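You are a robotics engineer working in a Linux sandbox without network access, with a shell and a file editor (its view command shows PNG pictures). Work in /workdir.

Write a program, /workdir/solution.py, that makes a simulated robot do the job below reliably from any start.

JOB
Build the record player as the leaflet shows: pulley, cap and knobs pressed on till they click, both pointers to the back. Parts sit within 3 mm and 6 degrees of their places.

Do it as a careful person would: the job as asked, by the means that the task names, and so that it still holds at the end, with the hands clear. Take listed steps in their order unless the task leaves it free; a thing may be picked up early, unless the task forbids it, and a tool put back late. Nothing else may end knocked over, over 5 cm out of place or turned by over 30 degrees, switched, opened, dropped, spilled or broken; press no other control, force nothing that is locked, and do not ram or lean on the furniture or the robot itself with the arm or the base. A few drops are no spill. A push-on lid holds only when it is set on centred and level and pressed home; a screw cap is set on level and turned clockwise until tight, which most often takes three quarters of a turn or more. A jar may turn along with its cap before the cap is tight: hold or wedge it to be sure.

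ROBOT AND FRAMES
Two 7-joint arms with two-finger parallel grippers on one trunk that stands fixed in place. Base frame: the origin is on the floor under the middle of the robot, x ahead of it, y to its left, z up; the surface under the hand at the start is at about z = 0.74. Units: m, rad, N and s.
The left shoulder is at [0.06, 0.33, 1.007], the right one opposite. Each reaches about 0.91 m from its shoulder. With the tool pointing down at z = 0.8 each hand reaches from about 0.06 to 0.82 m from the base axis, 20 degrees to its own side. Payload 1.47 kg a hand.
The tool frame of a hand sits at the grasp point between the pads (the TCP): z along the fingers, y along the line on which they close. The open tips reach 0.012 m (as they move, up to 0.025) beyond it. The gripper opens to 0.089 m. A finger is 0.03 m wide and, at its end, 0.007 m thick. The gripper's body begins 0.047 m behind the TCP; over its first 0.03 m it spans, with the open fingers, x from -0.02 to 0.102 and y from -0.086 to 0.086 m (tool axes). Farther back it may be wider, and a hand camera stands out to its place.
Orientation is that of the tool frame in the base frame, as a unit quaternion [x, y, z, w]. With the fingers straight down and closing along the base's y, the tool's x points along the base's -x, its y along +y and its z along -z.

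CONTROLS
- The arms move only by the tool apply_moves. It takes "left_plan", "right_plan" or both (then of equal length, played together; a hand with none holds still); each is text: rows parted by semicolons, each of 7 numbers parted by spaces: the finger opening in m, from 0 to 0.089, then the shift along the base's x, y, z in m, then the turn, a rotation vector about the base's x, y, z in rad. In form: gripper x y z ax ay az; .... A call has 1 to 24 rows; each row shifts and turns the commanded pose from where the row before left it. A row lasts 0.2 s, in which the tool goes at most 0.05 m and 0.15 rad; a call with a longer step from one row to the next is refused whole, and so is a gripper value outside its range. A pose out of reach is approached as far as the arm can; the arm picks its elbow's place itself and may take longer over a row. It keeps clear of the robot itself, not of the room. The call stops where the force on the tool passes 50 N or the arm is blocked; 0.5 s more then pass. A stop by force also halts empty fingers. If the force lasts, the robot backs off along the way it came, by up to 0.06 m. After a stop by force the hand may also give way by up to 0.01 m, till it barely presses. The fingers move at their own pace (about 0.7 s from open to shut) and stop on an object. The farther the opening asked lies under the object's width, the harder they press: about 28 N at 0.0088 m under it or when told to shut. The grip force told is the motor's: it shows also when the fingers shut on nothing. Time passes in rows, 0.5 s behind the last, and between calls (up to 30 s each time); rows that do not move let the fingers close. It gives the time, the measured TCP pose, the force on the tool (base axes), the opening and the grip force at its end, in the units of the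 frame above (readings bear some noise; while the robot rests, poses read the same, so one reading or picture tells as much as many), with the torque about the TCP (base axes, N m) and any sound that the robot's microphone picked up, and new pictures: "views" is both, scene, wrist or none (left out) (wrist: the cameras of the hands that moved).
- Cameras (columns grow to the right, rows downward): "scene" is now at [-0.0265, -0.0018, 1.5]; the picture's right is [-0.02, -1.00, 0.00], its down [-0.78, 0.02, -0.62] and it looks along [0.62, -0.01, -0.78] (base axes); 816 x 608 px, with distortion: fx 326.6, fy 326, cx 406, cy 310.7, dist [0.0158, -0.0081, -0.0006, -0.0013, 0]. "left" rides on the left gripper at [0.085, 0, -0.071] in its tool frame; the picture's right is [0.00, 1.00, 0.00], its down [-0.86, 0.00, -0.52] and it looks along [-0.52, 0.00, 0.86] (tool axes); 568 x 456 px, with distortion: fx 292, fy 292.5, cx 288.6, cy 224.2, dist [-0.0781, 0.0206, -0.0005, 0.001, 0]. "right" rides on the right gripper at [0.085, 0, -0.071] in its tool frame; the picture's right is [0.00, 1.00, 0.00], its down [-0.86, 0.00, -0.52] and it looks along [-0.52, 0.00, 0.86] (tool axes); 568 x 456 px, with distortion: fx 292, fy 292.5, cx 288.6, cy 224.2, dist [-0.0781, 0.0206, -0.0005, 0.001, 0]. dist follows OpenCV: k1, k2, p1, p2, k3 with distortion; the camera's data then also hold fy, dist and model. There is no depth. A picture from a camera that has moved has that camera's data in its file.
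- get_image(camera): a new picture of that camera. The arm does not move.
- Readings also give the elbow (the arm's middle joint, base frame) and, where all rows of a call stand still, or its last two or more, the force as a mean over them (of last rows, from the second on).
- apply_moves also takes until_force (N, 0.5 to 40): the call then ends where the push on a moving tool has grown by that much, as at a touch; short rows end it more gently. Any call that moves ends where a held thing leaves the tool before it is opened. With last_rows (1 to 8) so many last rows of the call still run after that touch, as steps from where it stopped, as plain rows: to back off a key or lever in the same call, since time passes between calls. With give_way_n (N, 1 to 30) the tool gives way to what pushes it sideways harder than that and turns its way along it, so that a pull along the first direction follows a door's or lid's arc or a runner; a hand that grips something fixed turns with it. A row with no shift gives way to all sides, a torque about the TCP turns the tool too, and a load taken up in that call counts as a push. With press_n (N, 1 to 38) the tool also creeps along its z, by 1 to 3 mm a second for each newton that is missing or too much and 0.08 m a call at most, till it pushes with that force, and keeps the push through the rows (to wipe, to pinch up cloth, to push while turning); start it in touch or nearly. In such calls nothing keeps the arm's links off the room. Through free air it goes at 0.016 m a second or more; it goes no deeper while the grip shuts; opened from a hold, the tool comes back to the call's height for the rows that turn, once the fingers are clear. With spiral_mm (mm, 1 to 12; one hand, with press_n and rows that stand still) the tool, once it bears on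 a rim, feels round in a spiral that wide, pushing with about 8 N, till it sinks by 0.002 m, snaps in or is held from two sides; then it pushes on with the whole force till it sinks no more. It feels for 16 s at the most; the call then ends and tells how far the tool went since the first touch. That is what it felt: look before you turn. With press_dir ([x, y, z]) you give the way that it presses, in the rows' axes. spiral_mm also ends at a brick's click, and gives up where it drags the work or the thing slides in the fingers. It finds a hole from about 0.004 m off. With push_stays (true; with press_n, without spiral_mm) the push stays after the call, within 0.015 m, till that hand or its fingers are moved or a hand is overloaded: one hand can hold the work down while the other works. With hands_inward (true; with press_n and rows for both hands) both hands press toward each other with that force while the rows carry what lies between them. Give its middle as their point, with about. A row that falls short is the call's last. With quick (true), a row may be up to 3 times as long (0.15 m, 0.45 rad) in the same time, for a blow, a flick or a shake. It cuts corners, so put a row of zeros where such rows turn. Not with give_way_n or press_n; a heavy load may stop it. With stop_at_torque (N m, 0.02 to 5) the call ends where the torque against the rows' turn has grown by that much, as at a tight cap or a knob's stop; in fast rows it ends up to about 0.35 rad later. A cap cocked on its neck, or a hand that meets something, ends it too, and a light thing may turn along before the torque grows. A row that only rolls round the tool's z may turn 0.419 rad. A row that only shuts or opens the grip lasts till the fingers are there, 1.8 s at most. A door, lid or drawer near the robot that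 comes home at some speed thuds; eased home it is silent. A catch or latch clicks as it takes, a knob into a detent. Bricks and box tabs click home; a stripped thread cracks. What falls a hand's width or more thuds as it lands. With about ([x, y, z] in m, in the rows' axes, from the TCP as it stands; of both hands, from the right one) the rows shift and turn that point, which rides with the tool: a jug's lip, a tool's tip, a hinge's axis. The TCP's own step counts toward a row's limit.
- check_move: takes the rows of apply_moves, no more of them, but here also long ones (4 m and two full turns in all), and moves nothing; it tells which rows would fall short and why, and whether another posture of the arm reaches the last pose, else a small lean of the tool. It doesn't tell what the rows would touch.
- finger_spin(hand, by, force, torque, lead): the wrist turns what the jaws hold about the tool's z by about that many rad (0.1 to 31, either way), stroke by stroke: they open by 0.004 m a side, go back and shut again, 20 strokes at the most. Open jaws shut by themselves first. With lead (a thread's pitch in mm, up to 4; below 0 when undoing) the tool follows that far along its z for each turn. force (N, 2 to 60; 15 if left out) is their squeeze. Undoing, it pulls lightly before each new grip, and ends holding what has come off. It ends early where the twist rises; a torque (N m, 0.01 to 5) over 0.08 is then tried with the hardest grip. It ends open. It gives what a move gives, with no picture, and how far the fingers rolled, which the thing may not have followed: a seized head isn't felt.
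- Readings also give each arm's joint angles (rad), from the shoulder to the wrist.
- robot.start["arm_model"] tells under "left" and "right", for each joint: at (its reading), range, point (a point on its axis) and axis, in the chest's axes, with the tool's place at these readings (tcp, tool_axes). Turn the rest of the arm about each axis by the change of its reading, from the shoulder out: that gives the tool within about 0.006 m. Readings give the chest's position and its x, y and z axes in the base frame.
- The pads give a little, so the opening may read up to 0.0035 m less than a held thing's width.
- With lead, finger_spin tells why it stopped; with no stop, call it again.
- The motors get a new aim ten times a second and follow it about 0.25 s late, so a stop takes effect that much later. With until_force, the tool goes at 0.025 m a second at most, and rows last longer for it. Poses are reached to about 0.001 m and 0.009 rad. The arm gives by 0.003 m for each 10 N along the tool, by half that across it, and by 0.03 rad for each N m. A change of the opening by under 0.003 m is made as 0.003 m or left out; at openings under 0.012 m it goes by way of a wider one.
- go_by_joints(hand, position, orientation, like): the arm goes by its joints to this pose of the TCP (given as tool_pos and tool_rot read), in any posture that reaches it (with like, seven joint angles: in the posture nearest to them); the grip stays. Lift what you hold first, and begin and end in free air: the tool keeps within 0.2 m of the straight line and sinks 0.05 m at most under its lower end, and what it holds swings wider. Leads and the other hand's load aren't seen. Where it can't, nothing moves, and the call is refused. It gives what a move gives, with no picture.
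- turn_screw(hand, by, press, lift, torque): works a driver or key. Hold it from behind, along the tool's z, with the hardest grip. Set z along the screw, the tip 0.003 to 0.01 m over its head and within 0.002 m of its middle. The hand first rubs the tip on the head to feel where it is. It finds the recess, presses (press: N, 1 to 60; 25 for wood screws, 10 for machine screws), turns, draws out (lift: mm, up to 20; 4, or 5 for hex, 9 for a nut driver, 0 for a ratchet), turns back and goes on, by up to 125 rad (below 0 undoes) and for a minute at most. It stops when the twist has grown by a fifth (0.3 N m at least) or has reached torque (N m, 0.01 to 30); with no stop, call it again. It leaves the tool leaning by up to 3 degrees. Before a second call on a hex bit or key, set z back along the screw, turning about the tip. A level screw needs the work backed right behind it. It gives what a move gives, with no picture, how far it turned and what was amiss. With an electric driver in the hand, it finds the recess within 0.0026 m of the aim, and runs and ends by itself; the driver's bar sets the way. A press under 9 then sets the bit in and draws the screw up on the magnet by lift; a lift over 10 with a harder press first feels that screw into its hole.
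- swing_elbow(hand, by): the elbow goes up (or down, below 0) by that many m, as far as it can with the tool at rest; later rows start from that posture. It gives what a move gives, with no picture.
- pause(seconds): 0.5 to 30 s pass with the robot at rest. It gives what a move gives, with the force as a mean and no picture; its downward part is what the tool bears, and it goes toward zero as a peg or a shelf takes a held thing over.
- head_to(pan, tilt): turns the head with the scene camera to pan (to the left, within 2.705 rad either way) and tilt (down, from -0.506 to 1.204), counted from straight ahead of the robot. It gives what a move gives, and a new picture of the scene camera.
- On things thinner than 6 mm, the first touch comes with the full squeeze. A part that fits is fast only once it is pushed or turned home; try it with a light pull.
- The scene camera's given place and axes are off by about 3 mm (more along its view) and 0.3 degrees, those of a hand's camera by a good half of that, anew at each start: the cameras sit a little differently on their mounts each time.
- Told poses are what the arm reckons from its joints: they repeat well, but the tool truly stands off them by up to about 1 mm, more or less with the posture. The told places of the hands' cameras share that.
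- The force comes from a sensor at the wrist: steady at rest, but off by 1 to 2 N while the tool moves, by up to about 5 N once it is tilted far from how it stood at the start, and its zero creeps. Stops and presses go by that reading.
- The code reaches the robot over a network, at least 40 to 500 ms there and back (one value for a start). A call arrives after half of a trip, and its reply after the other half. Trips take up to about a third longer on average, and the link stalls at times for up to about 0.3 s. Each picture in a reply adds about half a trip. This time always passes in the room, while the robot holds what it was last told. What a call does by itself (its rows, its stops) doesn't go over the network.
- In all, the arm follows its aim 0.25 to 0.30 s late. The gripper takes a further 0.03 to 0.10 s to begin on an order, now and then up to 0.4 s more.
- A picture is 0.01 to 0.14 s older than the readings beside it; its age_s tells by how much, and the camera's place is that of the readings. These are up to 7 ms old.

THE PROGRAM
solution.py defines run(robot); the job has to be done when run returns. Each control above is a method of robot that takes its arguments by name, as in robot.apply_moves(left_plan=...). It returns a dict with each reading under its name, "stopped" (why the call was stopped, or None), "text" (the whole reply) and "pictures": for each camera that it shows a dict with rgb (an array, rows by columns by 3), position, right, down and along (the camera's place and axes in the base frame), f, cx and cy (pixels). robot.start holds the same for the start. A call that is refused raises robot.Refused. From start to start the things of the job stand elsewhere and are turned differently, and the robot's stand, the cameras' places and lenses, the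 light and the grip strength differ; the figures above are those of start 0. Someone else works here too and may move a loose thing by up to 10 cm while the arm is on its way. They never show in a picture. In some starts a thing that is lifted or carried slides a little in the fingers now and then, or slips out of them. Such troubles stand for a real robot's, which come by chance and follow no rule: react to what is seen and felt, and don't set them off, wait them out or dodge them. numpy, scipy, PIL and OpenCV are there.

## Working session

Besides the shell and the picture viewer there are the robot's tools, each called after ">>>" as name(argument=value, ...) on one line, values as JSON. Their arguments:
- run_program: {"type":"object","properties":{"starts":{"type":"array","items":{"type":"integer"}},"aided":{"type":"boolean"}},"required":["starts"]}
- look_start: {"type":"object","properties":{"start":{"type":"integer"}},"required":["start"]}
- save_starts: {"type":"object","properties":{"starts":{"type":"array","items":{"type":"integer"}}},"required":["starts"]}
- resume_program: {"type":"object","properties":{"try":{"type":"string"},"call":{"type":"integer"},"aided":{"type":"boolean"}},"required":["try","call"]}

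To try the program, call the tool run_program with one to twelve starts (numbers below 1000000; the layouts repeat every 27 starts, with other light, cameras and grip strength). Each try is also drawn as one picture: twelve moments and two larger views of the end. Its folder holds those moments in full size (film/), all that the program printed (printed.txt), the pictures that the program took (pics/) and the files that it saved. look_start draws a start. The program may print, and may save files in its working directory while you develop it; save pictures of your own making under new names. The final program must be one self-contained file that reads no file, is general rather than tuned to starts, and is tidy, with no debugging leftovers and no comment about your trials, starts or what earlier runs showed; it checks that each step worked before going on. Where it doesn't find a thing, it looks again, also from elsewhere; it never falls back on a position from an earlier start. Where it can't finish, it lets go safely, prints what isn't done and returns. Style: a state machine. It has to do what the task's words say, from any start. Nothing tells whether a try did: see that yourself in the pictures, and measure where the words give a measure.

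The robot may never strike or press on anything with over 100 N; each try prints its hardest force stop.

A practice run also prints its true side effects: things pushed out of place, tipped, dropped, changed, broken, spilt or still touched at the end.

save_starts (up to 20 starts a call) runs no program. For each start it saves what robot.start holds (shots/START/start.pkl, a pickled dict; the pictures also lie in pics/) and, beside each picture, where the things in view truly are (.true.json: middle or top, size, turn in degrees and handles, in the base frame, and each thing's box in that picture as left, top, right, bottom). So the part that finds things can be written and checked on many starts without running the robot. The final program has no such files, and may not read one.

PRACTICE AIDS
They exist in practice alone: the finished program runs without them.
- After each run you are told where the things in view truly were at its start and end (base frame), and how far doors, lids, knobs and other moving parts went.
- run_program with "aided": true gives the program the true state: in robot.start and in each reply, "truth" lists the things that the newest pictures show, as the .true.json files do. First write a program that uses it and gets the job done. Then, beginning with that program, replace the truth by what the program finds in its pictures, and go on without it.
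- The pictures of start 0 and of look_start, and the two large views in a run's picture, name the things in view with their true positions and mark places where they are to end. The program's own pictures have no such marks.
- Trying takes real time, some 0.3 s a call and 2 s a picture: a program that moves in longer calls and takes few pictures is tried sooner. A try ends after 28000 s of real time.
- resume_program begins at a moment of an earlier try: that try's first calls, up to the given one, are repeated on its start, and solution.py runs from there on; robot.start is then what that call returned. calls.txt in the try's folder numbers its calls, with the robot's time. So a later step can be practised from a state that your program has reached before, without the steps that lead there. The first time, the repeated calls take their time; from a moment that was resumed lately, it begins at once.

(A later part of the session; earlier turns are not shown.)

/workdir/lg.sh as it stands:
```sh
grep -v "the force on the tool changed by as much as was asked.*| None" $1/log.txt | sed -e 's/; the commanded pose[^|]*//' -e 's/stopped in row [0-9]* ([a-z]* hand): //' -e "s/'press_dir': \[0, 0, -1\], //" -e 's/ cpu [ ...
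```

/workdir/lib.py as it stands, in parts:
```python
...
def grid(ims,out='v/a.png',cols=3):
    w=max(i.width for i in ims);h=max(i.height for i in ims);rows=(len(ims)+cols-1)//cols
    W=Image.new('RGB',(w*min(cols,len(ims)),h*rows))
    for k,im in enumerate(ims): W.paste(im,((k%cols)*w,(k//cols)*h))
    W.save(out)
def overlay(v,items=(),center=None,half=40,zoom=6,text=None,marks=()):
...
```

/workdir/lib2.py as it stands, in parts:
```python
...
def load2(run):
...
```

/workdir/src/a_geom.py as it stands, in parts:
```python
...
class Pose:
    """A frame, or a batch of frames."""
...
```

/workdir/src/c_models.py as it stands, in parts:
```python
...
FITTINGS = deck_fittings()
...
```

```bash
cd /workdir; cat src/g_find.py src/e_relief.py; sed -n 1,140p src/c_models.py
```

```text
# ----------------------------------------------------------- finding parts

class Part:
    """A part and where it is; merit tells how well the pictures bear that out."""

    def __init__(self, kind, pose, merit=0.0, share=0.0):
        self.kind, self.pose, self.merit, self.share = kind, pose, merit, share
        self.middle = pose(kind.middle)

    @property
    def inside(self):
        return self.pose(self.kind.middle + 0.75 * (self.kind.core.skin(2.5 * MM) - self.kind.middle))

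    @property
    def top(self):
        points = self.pose(self.kind.skin)
        return points[points[:, 2] > points[:, 2].max() - 0.5 * MM].mean(0)

    def runs_into(self, shape, pose):
        depths = -shape.distance((pose.inv @ self.pose)(np.vstack([self.kind.middle, self.kind.skin])))
        return depths.max() > 2 * MM or depths[0] > -0.7 * min(self.kind.radius, self.kind.middle[2])

    def overlaps(self, other):
        return length(self.middle - other.middle) < 0.26 and (
            self.runs_into(other.kind.shape, other.pose) or other.runs_into(self.kind.shape, self.pose))

    def covers(self, other):
        """Whether this part lies on or over another."""
        below = self.pose(self.kind.skin) - np.arange(3, 30, 3)[:, None, None] * MM * Z
        return other.distance(below.reshape(-1, 3)).min() < -0.7 * MM

    def distance(self, points):
        return self.kind.shape.distance(self.pose.inv(points))

    def on_pin(self, seat, above):
        """Whether the part is on the pin of a seat, and at most so far above that seat."""
        off = self.pose.p - seat.p
        return length(off[:2]) < 2 * MM and -5 * MM < off[2] < above and self.pose.tilt < 8 * DEG

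    def turn_up(self, top):
        """A counterweight looks the same from both ends: take the end that faces this way for its top."""
        if self.kind is WEIGHT and self.pose.axis @ top < 0:
            self.pose = self.pose @ Pose(rot(np.pi * X), 2 * self.kind.middle)

    def aim(self, views):
        """Turn a knob about its axis until its x runs along the dark line on its top, if the views show that."""
        turns = np.arange(360) * DEG
        lines = yawed(turns)[:, None, :, 0] * np.arange(3, 9.1, 0.5)[:, None] * MM + self.kind.height * Z
        darkness = np.zeros(len(turns))
        for view in views if self.kind is KNOB else ():
            facing = unit(view.camera.p - self.middle) @ self.pose.axis
            points = fit(KNOB.shape, self.pose, [view], (1, 1), (0.5 * MM, 0.1 * DEG))[0](lines)
            if facing > 0.3 and view.shows(points.reshape(-1, 3)).mean() > 0.9:
                shade = -np.log(sample(view.rgb.mean(2), view.project(points)) + 10).mean(1)
                darkness += facing * (shade - np.median(shade))
        if darkness.max() > 0.1:
            weights = np.maximum(darkness - darkness.max() / 2, 0) * (np.cos(turns - turns[darkness.argmax()]) > 0.9)
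            self.pose = self.pose @ Pose(yawed(np.angle(weights @ np.exp(1j * turns))))


@lru_cache(maxsize=None)
def stances(kind):
    """The ways in which a part may lie on level ground, with its middle over the origin."""
    if kind is ARM:
        yaw, roll = combinations(np.arange(0, 360, 10) * DEG, np.array([0, 45, -45, 90, -90, 180]) * DEG)
        turns = yawed(yaw) @ rot(np.outer(roll, X))
    else:
        yaw, tilt = combinations(np.arange(0, 360, 15) * DEG, kind.tilts)
        turns = np.vstack([[np.eye(3)], (yawed(yaw) @ rot(np.outer(tilt, Y)))[(tilt < np.pi) | (yaw == 0)]])
    poses = Pose(turns, -turns @ kind.middle)
    return poses.raised(-poses(kind.core.skin(2 * MM))[..., 2].min(1))


def off_board(point):
    """The way in which a thing at this point topples off the board's edge."""
    inside = BASES.halves[1] - 20 * MM
    way = point - BASES.origins[1]
    return unit((way - np.clip(way, -inside, inside)) * (1, 1, 0))


def spots(views, area, size, ground):
    """Places in an area, given by its lowest and highest x and y, where the views show something compact."""
    x, y = np.meshgrid(*(np.arange(low, high, 3 * MM) for low, high in area), indexing="ij")
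    points = np.c_[x.ravel(), y.ravel(), 0 * x.ravel()]
    points[:, 2] = ground.height(points) + 1.5 * size
    total, weights = np.zeros(len(points)), np.full(len(points), 0.2)
    for view in views:
        pixels = view.project(points)
        weight = view.shows(points, pixels) * (0.32 / length(points - view.camera.p)) ** 4
        total, weights = total + weight * sample(view.roundness(size), pixels), weights + weight
    strength = (total / weights).reshape(x.shape)
    return points[((strength == cv2.dilate(strength, np.ones((7, 7)))) & (strength > 0.4)).ravel()]


def best_views(views, point, count=3):
    """The nearest views that show a point and the space round it."""
    around = np.maximum(point, (-1, -1, BOARD + 5 * MM)) + square(8 * MM, 8 * MM)
    showing = [view for view in views if view.shows(around).mean() > 0.6]
    return sorted(showing, key=lambda view: length(view.camera.p - point))[:count]


def guesses(shape, poses, views, reach, count):
    """Those of the poses, shifted by up to reach, that have the most edges under them, with their shares."""
    step = max(0.005 * length(views[0].camera.p - poses.p[0]), reach / 16)
    shifts, votes, shown = square(reach, step), 0, 0
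    for view in views:
        directions = (4 * unit(poses.inv(view.camera.p))).round()
        sketches = np.array([shape.sketch(tuple(direction)) for direction in directions])
        more_votes, more_shown = view.vote(poses(sketches[:, 0]), Pose(poses.R)(sketches[:, 1]), shifts)
        votes, shown = votes + more_votes, shown + more_shown
    shares = votes.max(1) / np.maximum(shown, 48 * len(views))
    poses, best = poses.moved(shifts[votes.argmax(1)]), []
    for _ in range(count):
        k = shares.argmax()
        best.append((shares[k], poses[k]))
        shares[(((poses.R - poses.R[k]) ** 2).sum((1, 2)) < 0.2) & (length(poses.p - poses.p[k]) < 8 * MM)] = 0
    return best


def misfit(part, ground):
    """How far a part floats above the ground or is sunk into it, wherever within 2 mm it may be."""
    points = part.pose(part.kind.skin) + square(2 * MM, 2 * MM)[:, None]
    gaps = ground.gap(points)
    return max(gaps.min(), -gaps.max(), 0)


def appraise(kind, pose, views, blurs, doubt):
    """Fit a part to the views. Its merit is the length of its edges, in mm, that is matched beyond chance."""
    pose, share, count = fit(kind.shape, pose, views, blurs, doubt)
    chance = CHANCE / 2 if kind is PULLEY else CHANCE
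    return Part(kind, pose, (share - chance) * count * kind.shape.step / max(len(views), 1.5), share)


def contrast(part, views):
    """How much a part's face differs in brightness from the ground round it, in the view where it differs most."""
    ring = part.middle + yawed(np.arange(24) * 15 * DEG)[:, :, 0] * (part.kind.radius + 9 * MM)
    ring[:, 2], best = GROUND.height(ring), 0.0
    for view in views:
        face, ground = (np.log(view.colours(points).mean(1) + 10) for points in (part.inside, ring))
        if len(face) and len(ground):
            best = max(best, np.abs(face - np.median(ground)).mean())
    return best


def refine(kind, pose, views):
    """The best fit from a guess."""
    if kind is ARM:
        pose = fit(kind.core, pose, views, (2, 1.5, 1), (2 * MM, 10 * DEG))[0]
        turns = Pose(rot(np.c_[*combinations([0], np.arange(-9, 10, 1.5) * DEG, np.arange(-8, 9) * DEG)]))
        pose = guesses(kind.shape, pose @ turns, views, MM, 1)[0][1]
    return appraise(kind, pose, views, (2, 1.5, 1, 1), np.r_[3 * MM, 3 * MM, MM, np.full(3, 10 * DEG)])


def settle(kind, pose, views, ground):
    """The best fit from a guess: at rest on level ground if the views allow that, else leaning."""
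    free = refine(kind, pose, views)
    free.merit *= np.clip(1.4 - misfit(free, ground) / (4 * MM), 0, 1)
    if kind is ARM:
        return free
    levels = ground.levels(free.middle + square(kind.radius + 4 * MM, 2 * MM))
    free.merit *= 0.9 if len(levels) > 1 else 0.6
    tilt = np.round(free.pose.tilt / (90 * DEG)) * 90 * DEG
    if abs(tilt - free.pose.tilt) > 20 * DEG:
        return free
    turn = yawed(heading(free.pose.axis)) @ rot(tilt * Y)
    lifts = levels + (kind.radius if np.isclose(tilt, 90 * DEG) else kind.middle[2]) - free.middle[2]
    pose = Pose(turn, free.middle - turn @ kind.middle).raised(min(lifts, key=abs))
    resting = appraise(kind, pose, views, (2, 1.5, 1, 1), (3 * MM, 3 * MM, 1e-6, 1e-6, 1e-6, 10 * DEG))
    resting.merit *= misfit(resting, ground) < 3 * MM
    return max(free, resting, key=lambda part: part.merit)


def brassy(part, views):
    """Whether a part looks like brass, against the grey of the board."""
    tints = np.concatenate([view.yellowness(part.inside) - view.hand.tint for view in views])
    return len(tints) > 10 and np.median(tints) > 0.36


def candidates(kinds, views, area, ground, tries):
    """Every likely fit of these kinds of part in an area, from so many tries at each spot."""
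    found = []
    for size in (6 * MM, 12 * MM):
        for spot in spots(views, area, size, ground):
            near = best_views(views, spot)
            levels = ground.levels(spot + square(0.02, 0.01))
            for kind in kinds:
                if not near or (kind.radius > 15 * MM) != (size > 10 * MM):
                    continue
                poses = Pose.join([stances(kind).moved((spot[0], spot[1], level)) for level in levels])
                for share, pose in guesses(kind.core, poses, near, min(kind.radius + 8 * MM, 20 * MM), tries):
                    if share > CHANCE + 0.08 and brassy(Part(kind, pose), near) == (kind is PULLEY):
                        found.append(settle(kind, pose, near, ground))
                        found[-1].merit *= min(contrast(found[-1], near) / 0.25, 1) ** 2
    return found


def possible(part, placed):
    """Whether a part is on one of its pins, or else over the table and clear of what is built."""
    if any(part.on_pin(seat, kind.depth + 3 * MM) for kind, _, seat in STEPS if kind is part.kind):
        return not any(other.kind is part.kind and part.overlaps(other) for other in placed)
    return part.middle[0] > TABLE_EDGE and not (any(part.overlaps(other) for other in placed) or any(
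        part.runs_into(shape, Pose()) for shape in (FITTINGS, BOARD_STAND)))


def choose(fits, placed=()):
    """The best of the possible fits that keep clear of each other."""
    chosen = []
    for part in sorted(fits, key=lambda part: -part.merit):
        if part.merit > 0.2 * part.kind.sure and not any(map(part.overlaps, chosen)) and possible(part, placed):
            chosen.append(part)
    return chosen


# ------------------------------------------------------- what is in the way

class Relief:
    """The height of everything round the plinth, on a grid of 1 mm."""

    CORNER, SIZE = np.array([-0.45, -0.7]), np.array([900, 1400])

    def __init__(self, grid):
        self.grid, self.widened = grid, {}

    @classmethod
    def bare(cls):
        """Table, board and plinth, and the room behind them that is left to the leaflet."""
        x, y = np.meshgrid(*(cls.CORNER[k] + np.arange(cls.SIZE[k]) * MM for k in range(2)), indexing="ij", sparse=True)
        grid = np.full(cls.SIZE, TABLE, np.float32)
        for origin, half in zip(BASES.origins[::-1], BASES.halves[::-1]):
            grid[(np.abs(x - origin[0]) <= half[0]) & (np.abs(y - origin[1]) <= half[1])] = origin[2] + half[2]
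        leaflet = (x > 0.2) * (np.abs(y) < 0.3) * np.minimum(0.03 + 3 * (x - 0.2), 0.275)
        return cls(grid + leaflet.astype(np.float32))

    def cells(self, points):
        index = np.clip((points[..., :2] - self.CORNER) / MM + 0.5, 0, self.SIZE - 1).astype(np.int32)
        return index[..., 0] * self.SIZE[1] + index[..., 1]

    def plus(self, things):
        """This relief with more shapes on it, given as pairs of shape and pose."""
        grid = self.grid.copy()
        for shape, pose in things:
            points = pose(shape.skin(0.7 * MM))
            np.maximum.at(grid.ravel(), self.cells(points), points[:, 2].astype(np.float32))
        return Relief(grid)

    def height(self, points, within=0):
        """The greatest height within so many mm of each point."""
        if within not in self.widened:
            kernel = cv2.getStructuringElement(cv2.MORPH_ELLIPSE if within < 6 else cv2.MORPH_RECT, (2 * within + 1,) * 2)
            self.widened[within] = cv2.dilate(self.grid, kernel) if within else self.grid
        return self.widened[within].take(self.cells(points))

    def levels(self, points):
        """The two commonest heights under the points."""
        heights, counts = np.unique(self.height(points), return_counts=True)
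        return heights[np.argsort(-counts)[:2]]

    def gap(self, points, within=0):
        """How far the nearest point of each set lies above the relief."""
        return (points[..., 2] - self.height(points, within)).min(-1)


GROUND = Relief.bare()


# ------------------------------------------------- the things of the job

DECK_HEIGHT = 0.811
BOARD, TABLE, TABLE_EDGE = -60 * MM, -71 * MM, -233 * MM
MOTOR, STUD, SPINDLE = (5, 93, 0), (-24, 84.7, 0), (5, 35, 0)
PILLAR, FORK, SPEED, VOLUME = (66, -100, 0), (-39, -100, 0), (-86, 116, 0), (-86, -52, 0)
PEG = (29, 0, 9)
CORNERS = [(1, 1), (1, -1), (-1, -1), (-1, 1), (1, 1)]


def add_arm_stand(shape, y, base, top):
    """A pillar with its pin and the fork that goes with it; top is the pillar's shoulder."""
    shape.cone(base, top, 11.9, at=(PILLAR[0], y, 0)).pin(top, top + 16.5, 4, 1.4, at=(PILLAR[0], y, 0))
    xs = (FORK[0] - 3, FORK[0] + 3)
    shape.block(xs, (y - 3, y + 3), (base, top + 10), step=3).block(xs, (y - 7.8, y + 7.8), (top + 10, top + 13))
    for side in (-1, 1):
        shape.block(xs, (y + side * 5.2, y + side * 7.8), (top + 13, top + 21.7))
    return shape


def deck_fittings():
    shape = Shape()
    shape.cone(0, 3.5, 5.9, at=MOTOR).pin(3.5, 15.8, 2, 0.8, at=MOTOR)
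    shape.cone(1.8, 5.9, 4.7, at=STUD).pin(5.9, 21.9, 2.5, 0.9, at=STUD)
    shape.cone(0, 7.8, 8.8, at=SPINDLE).pin(7.8, 24.8, 5, 2, at=SPINDLE)
    for shaft in (SPEED, VOLUME):
        nut = yawed(np.arange(7) * 60 * DEG)[:, :, 0] * 7.1 + shaft
        shape.pin(2.9, 13.2, 2.9, 0.8, at=shaft).line(*(nut + 2.9 * Z))
    strap = [(25.5 * x, 5.6 * y, 1.8) for x, y in CORNERS]
    shape.line(*Pose(yawed(40 * DEG), (-39.2, 71.9, 0))(np.array(strap)), step=2.5)
    return add_arm_stand(shape, PILLAR[1], 0, 24)


FITTINGS = deck_fittings()
BOARD_STAND = add_arm_stand(Shape(), -344, -60, -54)
LABEL = Shape(1).line(*[(-187.2 + 8.3 * x, 42.3 * y, -60) for x, y in CORNERS])
BASES = Shape(4).block((-110, 110), (-140, 140), (-60, 0)).block((-200, 140), (-390, 390), (-71, -60))


class Handle:
    """A place to grip a part, in mm: the line from start to end is to lie between the pads.

    They close along the given direction, or else from any side of that line. They stay above
    floor, counted from the part's lowest point, and the tool pitches by no more than pitch.
    """

    def __init__(self, width, start, end, closing=None, floor=0, pitch=70, cost=0):
        start, end = np.array(start) * MM, np.array(end) * MM
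        self.width, self.closing, self.floor, self.pitch, self.cost = width * MM, closing, floor * MM, pitch * DEG, cost
        self.middle, self.axis, self.half = (start + end) / 2, unit(end - start), length(end - start) / 2


class Kind:
    """A kind of part. Its frame has the origin in the mouth of its bore and z along the bore.

    It goes depth mm onto its pin, may lie at these tilts, and counts as seen from the merit sure on.
    """

    def __init__(self, name, shape, handles, depth, sure, tilts=(), clicks=False, aimed=False, core=None):
        self.name, self.shape, self.handles, self.sure, self.core = name, shape, handles, sure, core or shape
        self.depth, self.tilts, self.clicks, self.aimed = depth * MM, np.array(tilts) * DEG, clicks, aimed
        self.skin = shape.skin(4 * MM if len(shape.points) > 400 else 2 * MM)
        self.height, self.radius = self.skin[:, 2].max(), shape.halves[0, 0]
        self.middle, self.centre = Z * self.height / 2, (self.skin.min(0) + self.skin.max(0)) / 2


def round_handles(radius, band, height):
    return [Handle(2 * radius, band[0] * Z, band[1] * Z), Handle(height, 0 * Z, height * Z, closing=Z, cost=3)]


def arm_hub(tube):
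    """The pickup arm's hub and tail, and its tube up to so far from the hub."""
    shape = Shape().pin(0, 25, 11, 1).block((8, 40), (-7, 7), (4.8, 8.8)).pin(8.8, 21.3, 2.5, 0.8, at=(PEG[0], 0, 0))
    return shape.cone(-tube, -10, 3.1, at=(0, 0, 18.2), frame=rot(Y * 90 * DEG), rims=(), step=2.5)


def pickup_arm():
    shape = arm_hub(128)
    shape.block((-159.6, -128), (-7.8, 7.8), (12.7, 21.7)).block((-151.8, -146.8), (-20, -7.8), (20.4, 21.9))
    return shape.block((-156, -140), (-5, 5), (7, 12.7), drawn=False)


def platter():
    shape = Shape(4).cone(0, 20.9, 84.5).cone(20.9, 22.7, 80.1, rims=(1,))
    return shape.cone(23.5, 36.2, 19.1, step=2).cone(36.2, 37.7, 19.1, 18.2, rims=(1,), step=2)


PULLEY = Kind("pulley", Shape(1).cone(0, 12, 6.5).cone(12, 15, 5, rims=(1,)).cone(15, 18, 3.8, rims=(1,)).ring(2.3, 0),
              round_handles(6.5, (0, 12), 18), depth=12, sure=27, tilts=(40, 90, 180), clicks=True)
WHEEL = Kind("idler wheel", Shape(2).cone(0.8, 9.2, 21.6).ring(16.5, 9.6).ring(3.1, 9.5),
             round_handles(21, (0, 9), 9), depth=16, sure=50, tilts=(15, 28))
CAP = Kind("cap", Shape(1).pin(0.2, 9.4, 7, 0.8).ring(2.8, 0),
           round_handles(7, (0, 8.7), 9.5), depth=6.7, sure=22, tilts=(40, 90, 180), clicks=True)
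PLATTER = Kind("platter", platter(), [Handle(38, 23 * Z, 37 * Z, floor=23, pitch=30)], depth=17, sure=300)
ARM = Kind("pickup arm", pickup_arm(),
           [Handle(22, 0 * Z, 24 * Z, closing=Y, pitch=45), Handle(25, 0 * Z, 25 * Z, closing=Z, pitch=45, cost=3),
            *(Handle(6.2, (x - 12, 0, 18.2), (x + 12, 0, 18.2), pitch=25, cost=-x / 20) for x in (-40, -65, -95))],
           depth=16.5, sure=80, aimed=True, core=arm_hub(40))
WEIGHT = Kind("counterweight", Shape().cone(0.5, 14.6, 10.7).ring(3.2, 0.2).ring(3.2, 14.8),
              round_handles(11, (0, 15), 15), depth=12.3, sure=21, tilts=(42, 90))
KNOB = Kind("knob", Shape().cone(0, 17, 10.8, rims=(1,)).cone(17, 18, 10.8, 9.8, rims=(1,))
            .ring(14, 1.9).ring(3.3, 0),
            round_handles(11, (0, 17), 18), depth=10.2, sure=21, tilts=(38, 90, 180), clicks=True, aimed=True)
KINDS = [PULLEY, WHEEL, CAP, PLATTER, ARM, WEIGHT, KNOB]

# The leaflet's steps: what goes on, and where its origin ends up.
STEPS = [(kind, name, Pose(p=(np.array(place) + Z * z) * MM)) for kind, name, place, z in (
    (PULLEY, "pulley", MOTOR, 3.8), (WHEEL, "idler wheel", STUD, 6), (CAP, "cap", STUD, 15.2),
    (PLATTER, "platter", SPINDLE, 8), (ARM, "pickup arm", PILLAR, 24),
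    (WEIGHT, "counterweight", np.add(PILLAR, PEG), 24),
    (KNOB, "speed knob", SPEED, 3), (KNOB, "volume knob", VOLUME, 3))]


# -------------------------------------------------------------- the gripper

OPEN = 0.089
PAD_HALF, PAD_LENGTH = 15 * MM, 38 * MM
CAMERA = Pose(rot(-31.15 * DEG * Y) @ yawed(90 * DEG), (0.085, 0, -0.071))


def tip_reach(width):
    """How far the finger tips stand out beyond the tool's origin; they swing forward as they shut."""
    return np.sqrt(0.0547 ** 2 - (0.035 - (OPEN - width) / 2) ** 2) - 0.0293


@lru_cache(maxsize=None)
def gripper(opening, width):
    """The pads and the rest of a hand, open by so much and as long as it gets when it shuts to width."""
    inner, tip = opening / 2 / MM, tip_reach(width) / MM
    pads, body = Shape(), Shape()
    for side in (-1, 1):
        pads.block((-15, 15), (side * inner, side * (inner + 7)), (tip - 11, tip), drawn=False)
        pads.block((-15, 15), (side * inner, side * (inner + 12.5)), (tip - 40, tip - 11), drawn=False)
        body.block((-12, 12), (side * (inner + 3), side * (inner + 26)), (tip - 52, tip - 30), drawn=False)
        body.block((-16, 16), (side * (0.6 * inner + 8), side * (0.65 * inner + 58)), (-80, tip - 52), drawn=False)
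    body.block((-20, 27), (-52, 52), (-77, -47), drawn=False).block((-38, 38), (-52, 52), (-150, -77), drawn=False)
    body.block((-55, -28), (-18, 18), (-120, -80), drawn=False).block((38, 110), (-25, 25), (-150, -67), drawn=False)
    return pads, body.cone(-290, -150, 46, rims=())
```

```bash
cd /workdir; ls runs | tail -15; bash lg.sh runs/023_start149 190 | grep -v "check:" | awk 'NR<=110'
```

```text
022_start144
022_start145
022_start146
023_start140
023_start147
023_start148
023_start149
023_start150
023_start151
023_start152
023_start153
023_start154
023_start155
023_start156
023_start157
#0 t0 CALIBRATE deck -> SURVEY 
#33 t63 SURVEY pulley -> LOCATE pla:869(50.6,294.9) pic:238(96.9,-366.5) idl:177(0.7,-221.4) kno:106(-158.6,84.2) kno:87(-160.6,-18.8) cou:55(-210.1,-80.2) pul:38(61.0,-168.9) cap:16(-197.0,
#66 t98 LOCATE pulley -> PLAN at (58.6,-177.1,-53.5) tilt 90.0 yaw -106.1 merit 58 share 0.59 true-off (0.1,0.6,-0.5) tilt 90 yaw 70.0
#73 t136 PLAN pulley -> PICK left stage w13 take (73.3,20.0,-0.0) put (-46.7,82.0,-0.0) at (57.1,121.1,3.0) lean 28 cost 24.5 grasp (-6.7,0.0,-2.1)
#75 t136 PICK pulley -> CARRY width 12.7 hover share 0.56 shift (-0.3,-0.0,-0.0)
#83 t150 CARRY pulley -> STAGE width 12.7 true-off (-0.4,0.3,-0.5) tilt 29 yaw 134.0
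      #88 {'until_force': 2} | the arm was blocked (forearm on something outside)| None
#87 t160 STAGE pulley TROUBLE something is in the way where the part was to stand
#88 t163 RECOVER pulley -> LOCATE 
#95 t178 LOCATE pulley -> PLAN at (58.3,-176.5,-53.5) tilt 90.0 yaw 72.9 merit 59 share 0.59 true-off (0.4,0.1,-0.5) tilt 90 yaw 71.0
#106 t202 PLAN pulley -> PICK left stage w13 take (-107.1,0.0,-0.0) put (-167.1,0.0,-0.0) at (-163.8,-322.0,-53.6) lean 90 cost 46.2 grasp (-11.0,0.0,-3.8)
#108 t202 PICK pulley -> CARRY width 12.7 hover share 0.59 shift (0.1,0.1,0.0)
#116 t216 CARRY pulley -> STAGE width 12.7 true-off (-0.6,0.8,-0.3) tilt 89 yaw -100.0
#119 t221 STAGE pulley -> LOCATE end (0.6,0.3,-0.3)
#122 t226 LOCATE pulley -> PLAN at (-163.7,-321.7,-53.5) tilt 90.0 yaw 13.2 merit 63 share 0.59 true-off (0.6,0.5,-0.5) tilt 90 yaw 13.0
#128 t232 PLAN pulley -> PICK left SEAT w13 take (12.6,-5.0,-0.0) put (-67.4,85.0,-0.0) at (5.0,93.0,3.8) lean 0 cost 15.1 grasp (-9.3,0.0,-2.7)
#130 t232 PICK pulley -> CARRY width 12.7 hover share 0.74 shift (0.3,-0.1,0.0)
#138 t245 CARRY pulley -> SEAT width 12.7 true-off (-0.1,0.8,0.3) tilt 1 yaw 113.0
      #144 {'press_n': 10, 'spiral_mm': 4} | the arm was blocked (hand on something outside)| None
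#142 t254 SEAT pulley TROUBLE it does not go onto its pin
#145 t260 RECOVER pulley -> LOCATE 
#151 t274 LOCATE pulley -> PLAN at (-165.3,-322.2,-53.5) tilt 90.0 yaw -166.9 merit 62 share 0.61 true-off (0.2,-0.1,-0.5) tilt 90 yaw 13.0
#157 t279 PLAN pulley -> PICK left stage w13 take (13.2,0.0,-0.0) put (-106.8,74.0,-0.0) at (60.7,120.4,1.8) lean 16 cost 18.7 grasp (-9.0,0.0,-3.8)
#159 t279 PICK pulley -> CARRY width 12.7 hover share 0.75 shift (0.4,0.2,0.0)
#167 t291 CARRY pulley -> STAGE width 12.7 true-off (-0.4,-0.1,-0.2) tilt 15 yaw 74.0
#171 t300 STAGE pulley -> LOCATE end (0.2,1.1,1.0)
#174 t304 LOCATE pulley -> PLAN at (61.2,121.7,0.0) tilt 0.0 yaw -174.2 merit 81 share 0.72 true-off (-0.4,0.5,0.0) tilt 0 yaw 74.0
#180 t312 PLAN pulley -> PICK left SEAT w13 take (1.7,0.0,0.0) put (1.7,0.0,0.0) at (5.0,93.0,3.8) lean 0 cost 0.6 grasp (-0.0,-0.0,-6.4)
#182 t312 PICK pulley -> CARRY width 14.0 hover share 0.59 shift (0.2,0.2,0.1)
#190 t324 CARRY pulley -> SEAT width 14.0 true-off (0.0,-0.2,-0.3) tilt 0 yaw 74.0
      #195 {'press_n': 10, 'spiral_mm': 4} | it sank and bears again, or is held from two sides| snap
#193 t328 SEAT pulley -> CHECK end (-0.0,0.1,-1.0)
#198 t337 CHECK pulley -> LOCATE at (5.0,93.0,3.8) tilt 0.0 yaw 0.0 merit 27 share 0.00 true-off (0.9,0.1,20.2) tilt 0 yaw 74.0
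#198 t337 LOCATE idler wheel -> PLAN at (0.6,-221.2,-60.0) tilt 0.0 yaw -158.4 merit 203 share 0.90 true-off (-0.2,0.3,-1.0) tilt 0 yaw -167.0
#204 t347 PLAN idler wheel -> PICK left SEAT w42 take (-40.9,0.0,0.0) put (-0.9,-0.0,0.0) at (-24.0,84.7,6.0) lean 0 cost 2.4 grasp (0.0,-0.0,-2.2)
#206 t347 PICK idler wheel -> CARRY width 43.2 hover share 0.92 shift (0.3,-0.2,0.1)
#214 t359 CARRY idler wheel -> SEAT width 43.2 true-off (-0.9,0.3,-0.6) tilt 1 yaw -127.0
#217 t365 SEAT idler wheel -> CHECK end (0.7,0.0,2.1)
#220 t370 CHECK idler wheel -> LOCATE at (-23.5,84.7,6.8) tilt 1.0 yaw -0.0 merit 197 share 0.89 true-off (-0.5,0.3,-1.8) tilt 0 yaw -126.0
#226 t375 LOCATE cap -> PLAN at (-196.4,31.2,-60.0) tilt 0.0 yaw -169.6 merit 36 share 0.59 true-off (0.4,-0.4,0.2) tilt 0 yaw -47.0
#232 t384 PLAN cap -> PICK right SEAT w14 take (18.8,20.0,-0.0) put (58.8,20.0,-0.0) at (-24.0,84.7,15.2) lean 0 cost 10.9 grasp (-12.0,-0.0,-2.0)
#236 t392 PICK cap -> CARRY width 14.0 hover share 0.38 shift (0.3,-0.0,0.0)
#245 t408 CARRY cap -> SEAT width 14.0 true-off (-0.4,0.4,0.9) tilt 2 yaw -5.0
#248 t412 SEAT cap -> CHECK end (-0.2,0.3,0.2)
#251 t417 CHECK cap -> PRESS at (-24.5,85.5,17.2) tilt 3.5 yaw 0.1 merit 18 share 0.44 true-off (-0.1,-0.4,-0.8) tilt 0 yaw -5.0
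      #264 {'until_force': 2.5} | the force on the tool changed by as much as was asked| snap
#257 t422 PRESS cap -> CHECK 
#266 t440 CHECK cap -> LOCATE at (-24.0,84.7,15.2) tilt 0.0 yaw 0.0 merit 22 share 0.00 true-off (-0.1,0.3,1.0) tilt 0 yaw -5.0
#266 t440 LOCATE platter -> PLAN at (50.5,294.8,-60.0) tilt 0.0 yaw 94.9 merit 882 share 0.79 true-off (0.0,0.4,0.2) tilt 0 yaw 51.0
#274 t449 PLAN platter -> PICK left SEAT w38 take (20.6,0.0,-0.0) put (-9.4,0.0,-0.0) at (5.0,35.0,8.0) lean 0 cost 0.4 grasp (-0.0,0.0,6.7)
#278 t456 PICK platter -> CARRY width 37.5 hover share 0.80 shift (-0.2,-0.1,0.0)
#286 t466 CARRY platter -> SEAT width 37.5 true-off (0.4,0.3,0.0) tilt 0 yaw 21.0
      #291 {'press_n': 10, 'spiral_mm': 4} | it sank and bears again, or is held from two sides| None
#289 t472 SEAT platter -> CHECK end (-0.9,-0.2,1.7)
#294 t485 CHECK platter -> LOCATE at (4.5,34.7,7.9) tilt 0.1 yaw -0.0 merit 945 share 0.86 true-off (0.5,0.3,0.3) tilt 0 yaw 22.0
#300 t491 LOCATE pickup arm -> PLAN at (97.7,-366.0,-59.3) tilt 6.8 yaw 19.7 merit 299 share 0.71 true-off (-0.2,-0.0,0.1) tilt 7 yaw -70.0
#306 t500 PLAN pickup arm -> PICK left SEAT w22 take (19.7,10.0,0.2) put (-0.0,3.2,-0.0) at (66.0,-100.0,24.0) lean 0 cost 4.5 grasp (-4.5,-0.0,-9.2)
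#308 t500 PICK pickup arm -> CARRY width 21.9 hover share 0.66 shift (0.0,0.6,0.1)
#316 t515 CARRY pickup arm -> SEAT width 21.9 true-off (-0.3,0.0,0.3) tilt 0 yaw -90.0
#319 t521 SEAT pickup arm -> CHECK end (-1.2,1.0,-1.1)
#324 t545 CHECK pickup arm -> LOCATE at (66.6,-100.6,34.5) tilt 12.0 yaw 2.1 merit 259 share 0.65 true-off (-0.7,0.1,0.1) tilt 12 yaw -89.0
#337 t564 LOCATE pickup arm -> SURVEY 
#337 t564 SURVEY pickup arm -> LOCATE kno:99(-158.2,85.1) kno:59(-159.9,-18.8) cou:39(-210.4,-80.2) cpu 37
#381 t614 LOCATE pickup arm -> SURVEY 
#381 t614 SURVEY pickup arm -> LOCATE kno:112(-157.9,84.7) kno:82(-159.9,-18.6) cou:57(-210.0,-80.2) cpu 18
#427 t690 LOCATE pickup arm -> SURVEY 
#427 t690 SURVEY pickup arm -> LOCATE kno:104(-157.5,84.2) kno:71(-159.7,-18.6) cou:39(-210.6,-80.0) cou:14(102.7,-103.1) cpu 34
#475 t765 LOCATE pickup arm -> SURVEY 
#475 t765 SURVEY pickup arm -> LOCATE kno:105(-158.1,84.8) kno:90(-159.9,-18.6) cou:49(-209.9,-80.1) cou:22(-84.0,-102.7) cpu 21
#520 t842 LOCATE pickup arm -> SURVEY 
#520 t842 SURVEY pickup arm -> LOCATE kno:101(-158.1,84.7) kno:53(-160.3,-18.2) cou:46(-210.0,-79.2) cou:17(-197.7,-98.2) cpu 32
#584 t928 LOCATE pickup arm -> SURVEY 
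#584 t928 SURVEY pickup arm -> LOCATE kno:106(-157.7,84.7) kno:68(-159.7,-18.1) cou:44(-210.0,-79.9) cou:16(-112.1,79.1) cpu 23
END t1041 calls 636
```

```bash
cd /workdir; cat lib2.py; ls runs/023_start149 | head -20; grep -n "#8[5-9] \|#14[0-5] \|#31[5-9] \|#32[0-3] " runs/023_start149/joints.txt | cut -c1-220; grep -n "^#31[5-9]\|^#32[0-4]\|^ *#3[12]" runs/023_start149/log.txt | cut -c1-300; sed -n 315,326p runs/023_start149/calls.txt | cut -c1-300
```

```text
from lib import *
def load2(run):
    path=glob.glob('/workdir/runs/%s/data.pkl'%run)[0]
    d=pickle.load(open(path,'rb')); H={k:FakeHand(k,v) for k,v in d['cal'].items()}
    for k in H: H[k].tint=d['tint'][k]
    V=[]
    for e in d['views']:
        h=H[e['side']]; h.told=Pose(*e['tool']); h.width=e['width']; pic=dict(e['pic']); pic['rgb']=cv2.imdecode(pic['rgb'],1)
        v=View(pic,h); v.tag=e['tag']; v.n=e['n']; v.name=e['name']; v.truth=e['truth']; v.side=e['side']; V.append(v)
    d['V']=V; d['H']=H
    return d
calls.txt
data.pkl
film
film.png
joints.txt
log.txt
pics
printed.txt
solution.py
34:#85 carry left (46.6,107.5,54.7) (-36.2,76.6,0.1) q [-0.17, 0.76, -0.4, 2.59, -1.12, -1.65, -0.03] elbow [0.289, 0.3899, 1.187]
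35:#86 carry left (45.6,133.5,29.1) (-46.7,81.9,0.0) q [-0.48, 0.93, -0.22, 2.31, -1.44, -1.61, -0.06] elbow [0.289, 0.464, 1.1422]
36:#88 stage left (46.8,136.8,32.9) (-46.6,82.0,1.0) q [-0.62, 0.9, -0.11, 2.31, -1.49, -1.52, -0.08] elbow [0.2701, 0.4858, 1.1489]
37:#89 recover left (46.9,136.8,32.7) (-46.5,82.0,1.0) q [-0.62, 0.9, -0.11, 2.31, -1.49, -1.52, -0.08] elbow [0.2701, 0.4858, 1.1489]
68:#140 carry left (-2.9,113.0,44.3) (-67.5,84.9,0.3) q [-0.81, 0.94, 0.08, 2.14, -1.95, -1.44, 0.08] elbow [0.2471, 0.5211, 1.1379]
69:#141 carry left (-3.1,112.8,44.0) (-67.5,85.2,0.1) q [-0.84, 0.95, 0.11, 2.14, -1.97, -1.43, 0.09] elbow [0.243, 0.5261, 1.136]
70:#143 seat left (-3.3,113.3,34.7) (-67.5,85.2,0.1) q [-0.84, 0.98, 0.1, 2.12, -1.97, -1.43, 0.08] elbow [0.2459, 0.5279, 1.128]
71:#144 seat left (-4.6,113.4,46.6) (-67.5,85.3,0.4) q [-0.84, 0.94, 0.11, 2.14, -1.97, -1.43, 0.08] elbow [0.242, 0.525, 1.1379]
72:#145 seat left (-4.5,113.1,48.4) (-67.4,85.4,0.3) q [-0.84, 0.93, 0.11, 2.15, -1.97, -1.44, 0.09] elbow [0.242, 0.525, 1.1398]
166:#315 pick left (97.6,-365.9,-30.2) (20.0,10.1,0.6) q [1.17, 0.89, -0.46, 1.39, 0.23, 0.88, 1.07] elbow [0.1819, 0.1031, 1.155]
167:#316 pick left (97.5,-365.9,-30.1) (20.0,10.1,0.6) q [1.17, 0.89, -0.46, 1.39, 0.24, 0.88, 1.07] elbow [0.1818, 0.103, 1.156]
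168:#317 carry left (97.6,-366.3,5.0) (20.1,10.1,0.7) q [1.17, 0.83, -0.47, 1.38, 0.22, 0.95, 1.08] elbow [0.178, 0.1101, 1.1691]
169:#318 carry left (69.5,-100.0,77.3) (-0.2,3.1,-0.1) q [0.98, 0.12, -0.55, 2.17, 0.06, 0.82, 0.4] elbow [0.1268, 0.2791, 1.2932]
170:#320 seat left (69.5,-100.2,66.2) (-0.2,3.1,-0.1) q [0.98, 0.14, -0.54, 2.18, 0.07, 0.79, 0.39] elbow [0.13, 0.2741, 1.2913]
171:#321 seat left (68.3,-99.2,51.7) (-0.6,4.8,-0.3) q [0.94, 0.14, -0.5, 2.23, 0.06, 0.7, 0.39] elbow [0.1319, 0.2739, 1.2898]
172:#322 seat left (68.4,-99.0,51.8) (-0.8,4.9,-0.5) q [0.94, 0.14, -0.5, 2.24, 0.06, 0.7, 0.39] elbow [0.132, 0.275, 1.2908]
173:#323 seat left (68.6,-98.7,51.7) (-0.7,4.9,-0.5) q [0.94, 0.14, -0.5, 2.24, 0.06, 0.7, 0.39] elbow [0.1319, 0.274, 1.29]
70:#316 t515 CARRY pickup arm -> SEAT width 21.9 true-off (-0.3,0.0,0.3) tilt 0 yaw -90.0 cpu 0
71:      #320 {'until_force': 2.5} | stopped in row 5 (left hand): the force on the tool changed by as much as was asked; the commanded pose now lies on the row's line, as far along as the tool got | None
72:#319 t521 SEAT pickup arm -> CHECK end (-1.2,1.0,-1.1) cpu 0
73:#324 t545 CHECK pickup arm -> LOCATE at (66.6,-100.6,34.5) tilt 12.0 yaw 2.1 merit 259 share 0.65 true-off (-0.7,0.1,0.1) tilt 12 yaw -89.0 cpu 3
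315 514.0 s apply_moves
316 515.4 s apply_moves
317 516.8 s apply_moves
318 520.6 s apply_moves
319 520.8 s get_image
320 522.7 s apply_moves
321 540.9 s apply_moves
322 541.8 s apply_moves
323 543.4 s apply_moves
324 544.8 s apply_moves
325 545.5 s check_move
326 547.5 s apply_moves
```

```bash
cd /workdir; cat lib.py | head -60; cat > t30.py <<'E'
from lib2 import *
d=load2('023_start149')
V=[v for v in d['V'] if 318<=v.n<=345]
print([(v.n,v.tag) for v in V])
grid([v.rgb for v in V[:6]])
E
python3 t30.py; cat runs/023_start149/printed.txt
```

```text
import glob,pickle,sys,time,json,os
for f in sorted(glob.glob('/workdir/src/*.py')): exec(compile(open(f).read(),f,'exec'))
from PIL import Image,ImageDraw
np.set_printoptions(precision=4,suppress=True,linewidth=170)
def grid(ims,out='v/a.png',cols=3):
    w=max(i.width for i in ims);h=max(i.height for i in ims);rows=(len(ims)+cols-1)//cols
    W=Image.new('RGB',(w*min(cols,len(ims)),h*rows))
    for k,im in enumerate(ims): W.paste(im,((k%cols)*w,(k//cols)*h))
    W.save(out)
def overlay(v,items=(),center=None,half=40,zoom=6,text=None,marks=()):
    if center is None: box=(0,0,v.rgb.shape[1],v.rgb.shape[0])
    else:
        c=np.round(v.project(np.array(center))).astype(int); box=(c[0]-half,c[1]-half,c[0]+half,c[1]+half)
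    im=Image.fromarray((255*(v.rgb/255.)**0.75).astype(np.uint8)).crop(box); im=im.resize((int(im.width*zoom),int(im.height*zoom)),Image.BICUBIC); d=ImageDraw.Draw(im)
    for sh,po in items:
        P=po(sh.outline(po.inv(v.camera.p))[0]); P=P[v.shows(P)]
        for u in v.project(P):
            x,y=(u-box[:2]+0.5)*zoom; d.rectangle([x-(zoom>2),y-(zoom>2),x,y],fill=(0,255,255))
    for p in marks:
        x,y=(v.project(np.array(p))-box[:2]+0.5)*zoom; d.ellipse([x-2,y-2,x+2,y+2],fill=(255,0,255))
    im=im.rotate(180)
    if text: ImageDraw.Draw(im).text((3,3),text,fill=(255,255,0))
    return im
def shot_truth(s):
    T={}
    for f in glob.glob('/workdir/shots/%d/pics/*.true.json'%s):
        d=json.load(open(f)); d=d['things'] if isinstance(d,dict) else d
        for t in d: T[(t['name'],tuple(t['centre']))]=t
    return list(T.values())
class FakeHand:
    def __init__(s,side,cal):
        s.side=side; s.deck=Pose(cal[0],cal[1]); s.mount=cal[2].copy(); s.sign=1 if side=='left' else -1
def load(path):
    d=pickle.load(open(path,'rb'))
    H={k:FakeHand(k,v) for k,v in d['cal'].items()}
    V=[]
    for e in d['views']:
        h=H[e['side']]; h.told=Pose(*e['tool']); h.width=e['width']; v=View(e['pic'],h); v.tag=e['tag']; V.append(v)
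    d['V']=V; d['H']=H
    return d
DATA={int(f.split('start')[1].split('/')[0]):f for f in sorted(glob.glob('/workdir/runs/01[678]_start*/data.pkl'))}
def plinth_truth(s):
    T=shot_truth(s%27)+pickle.load(open(DATA[s],'rb'))['truth']
    for t in T:
        if 'plinth' in t['name']: return np.array([t['centre'][0],t['centre'][1],0.811])
        if 'board' in t['name']: return np.array([t['centre'][0]+0.03,t['centre'][1],0.811])
    return {11:np.array([0.727,0.125,0.811])}[s%27]
KN={'idler wheel':WHEEL,'platter':PLATTER,'pickup arm':ARM,'counterweight':WEIGHT,'motor pulley':PULLEY,'idler cap':CAP,'pointer knob':KNOB}
def truths(d,s):
    o=plinth_truth(s); return [(KN[t['name']],np.array(t['centre'])-o,t) for t in d['truth'] if t['name'] in KN]
def set_tints(d):
    P=square(0.5,0.02); P[:,2]=GROUND.height(P); P=P[(P[:,2]<-0.01)&(P[:,0]>-0.23)]
    for h in d['H'].values(): h.tint=np.median(np.concatenate([v.yellowness(P) for v in d['V'] if v.hand is h and v.tag=='survey']))
[(319, 'carry'), (327, 'check'), (330, 'check'), (333, 'check'), (337, 'check'), (340, 'survey'), (343, 'survey')]
pulley: something is in the way where the part was to stand
pulley: it does not go onto its pin
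pickup arm: it does not sit as it should
Not done: pickup arm, counterweight, speed knob, volume knobTraceback (most recent call last):
  File "/workdir/t30.py", line 5, in <module>
    grid([v.rgb for v in V[:6]])
    ~~~~^^^^^^^^^^^^^^^^^^^^^^^^
  File "/workdir/lib.py", line 6, in grid
    w=max(i.width for i in ims);h=max(i.height for i in ims);rows=(len(ims)+cols-1)//cols
  File "/workdir/lib.py", line 6, in <genexpr>
    w=max(i.width for i in ims);h=max(i.height for i in ims);rows=(len(ims)+cols-1)//cols
          ^^^^^^^
AttributeError: 'numpy.ndarray' object has no attribute 'width'
```

```bash
cd /workdir; cat > t30.py <<'E'
from lib2 import *
d=load2('023_start149')
V=[v for v in d['V'] if 318<=v.n<=345]
grid([overlay(v,[(FITTINGS,Pose())],center=(0.04,-0.1,0.04),half=130,zoom=2,text=str(v.n)) for v in V[:6]])
E
python3 t30.py
```

```text
(no output)
```

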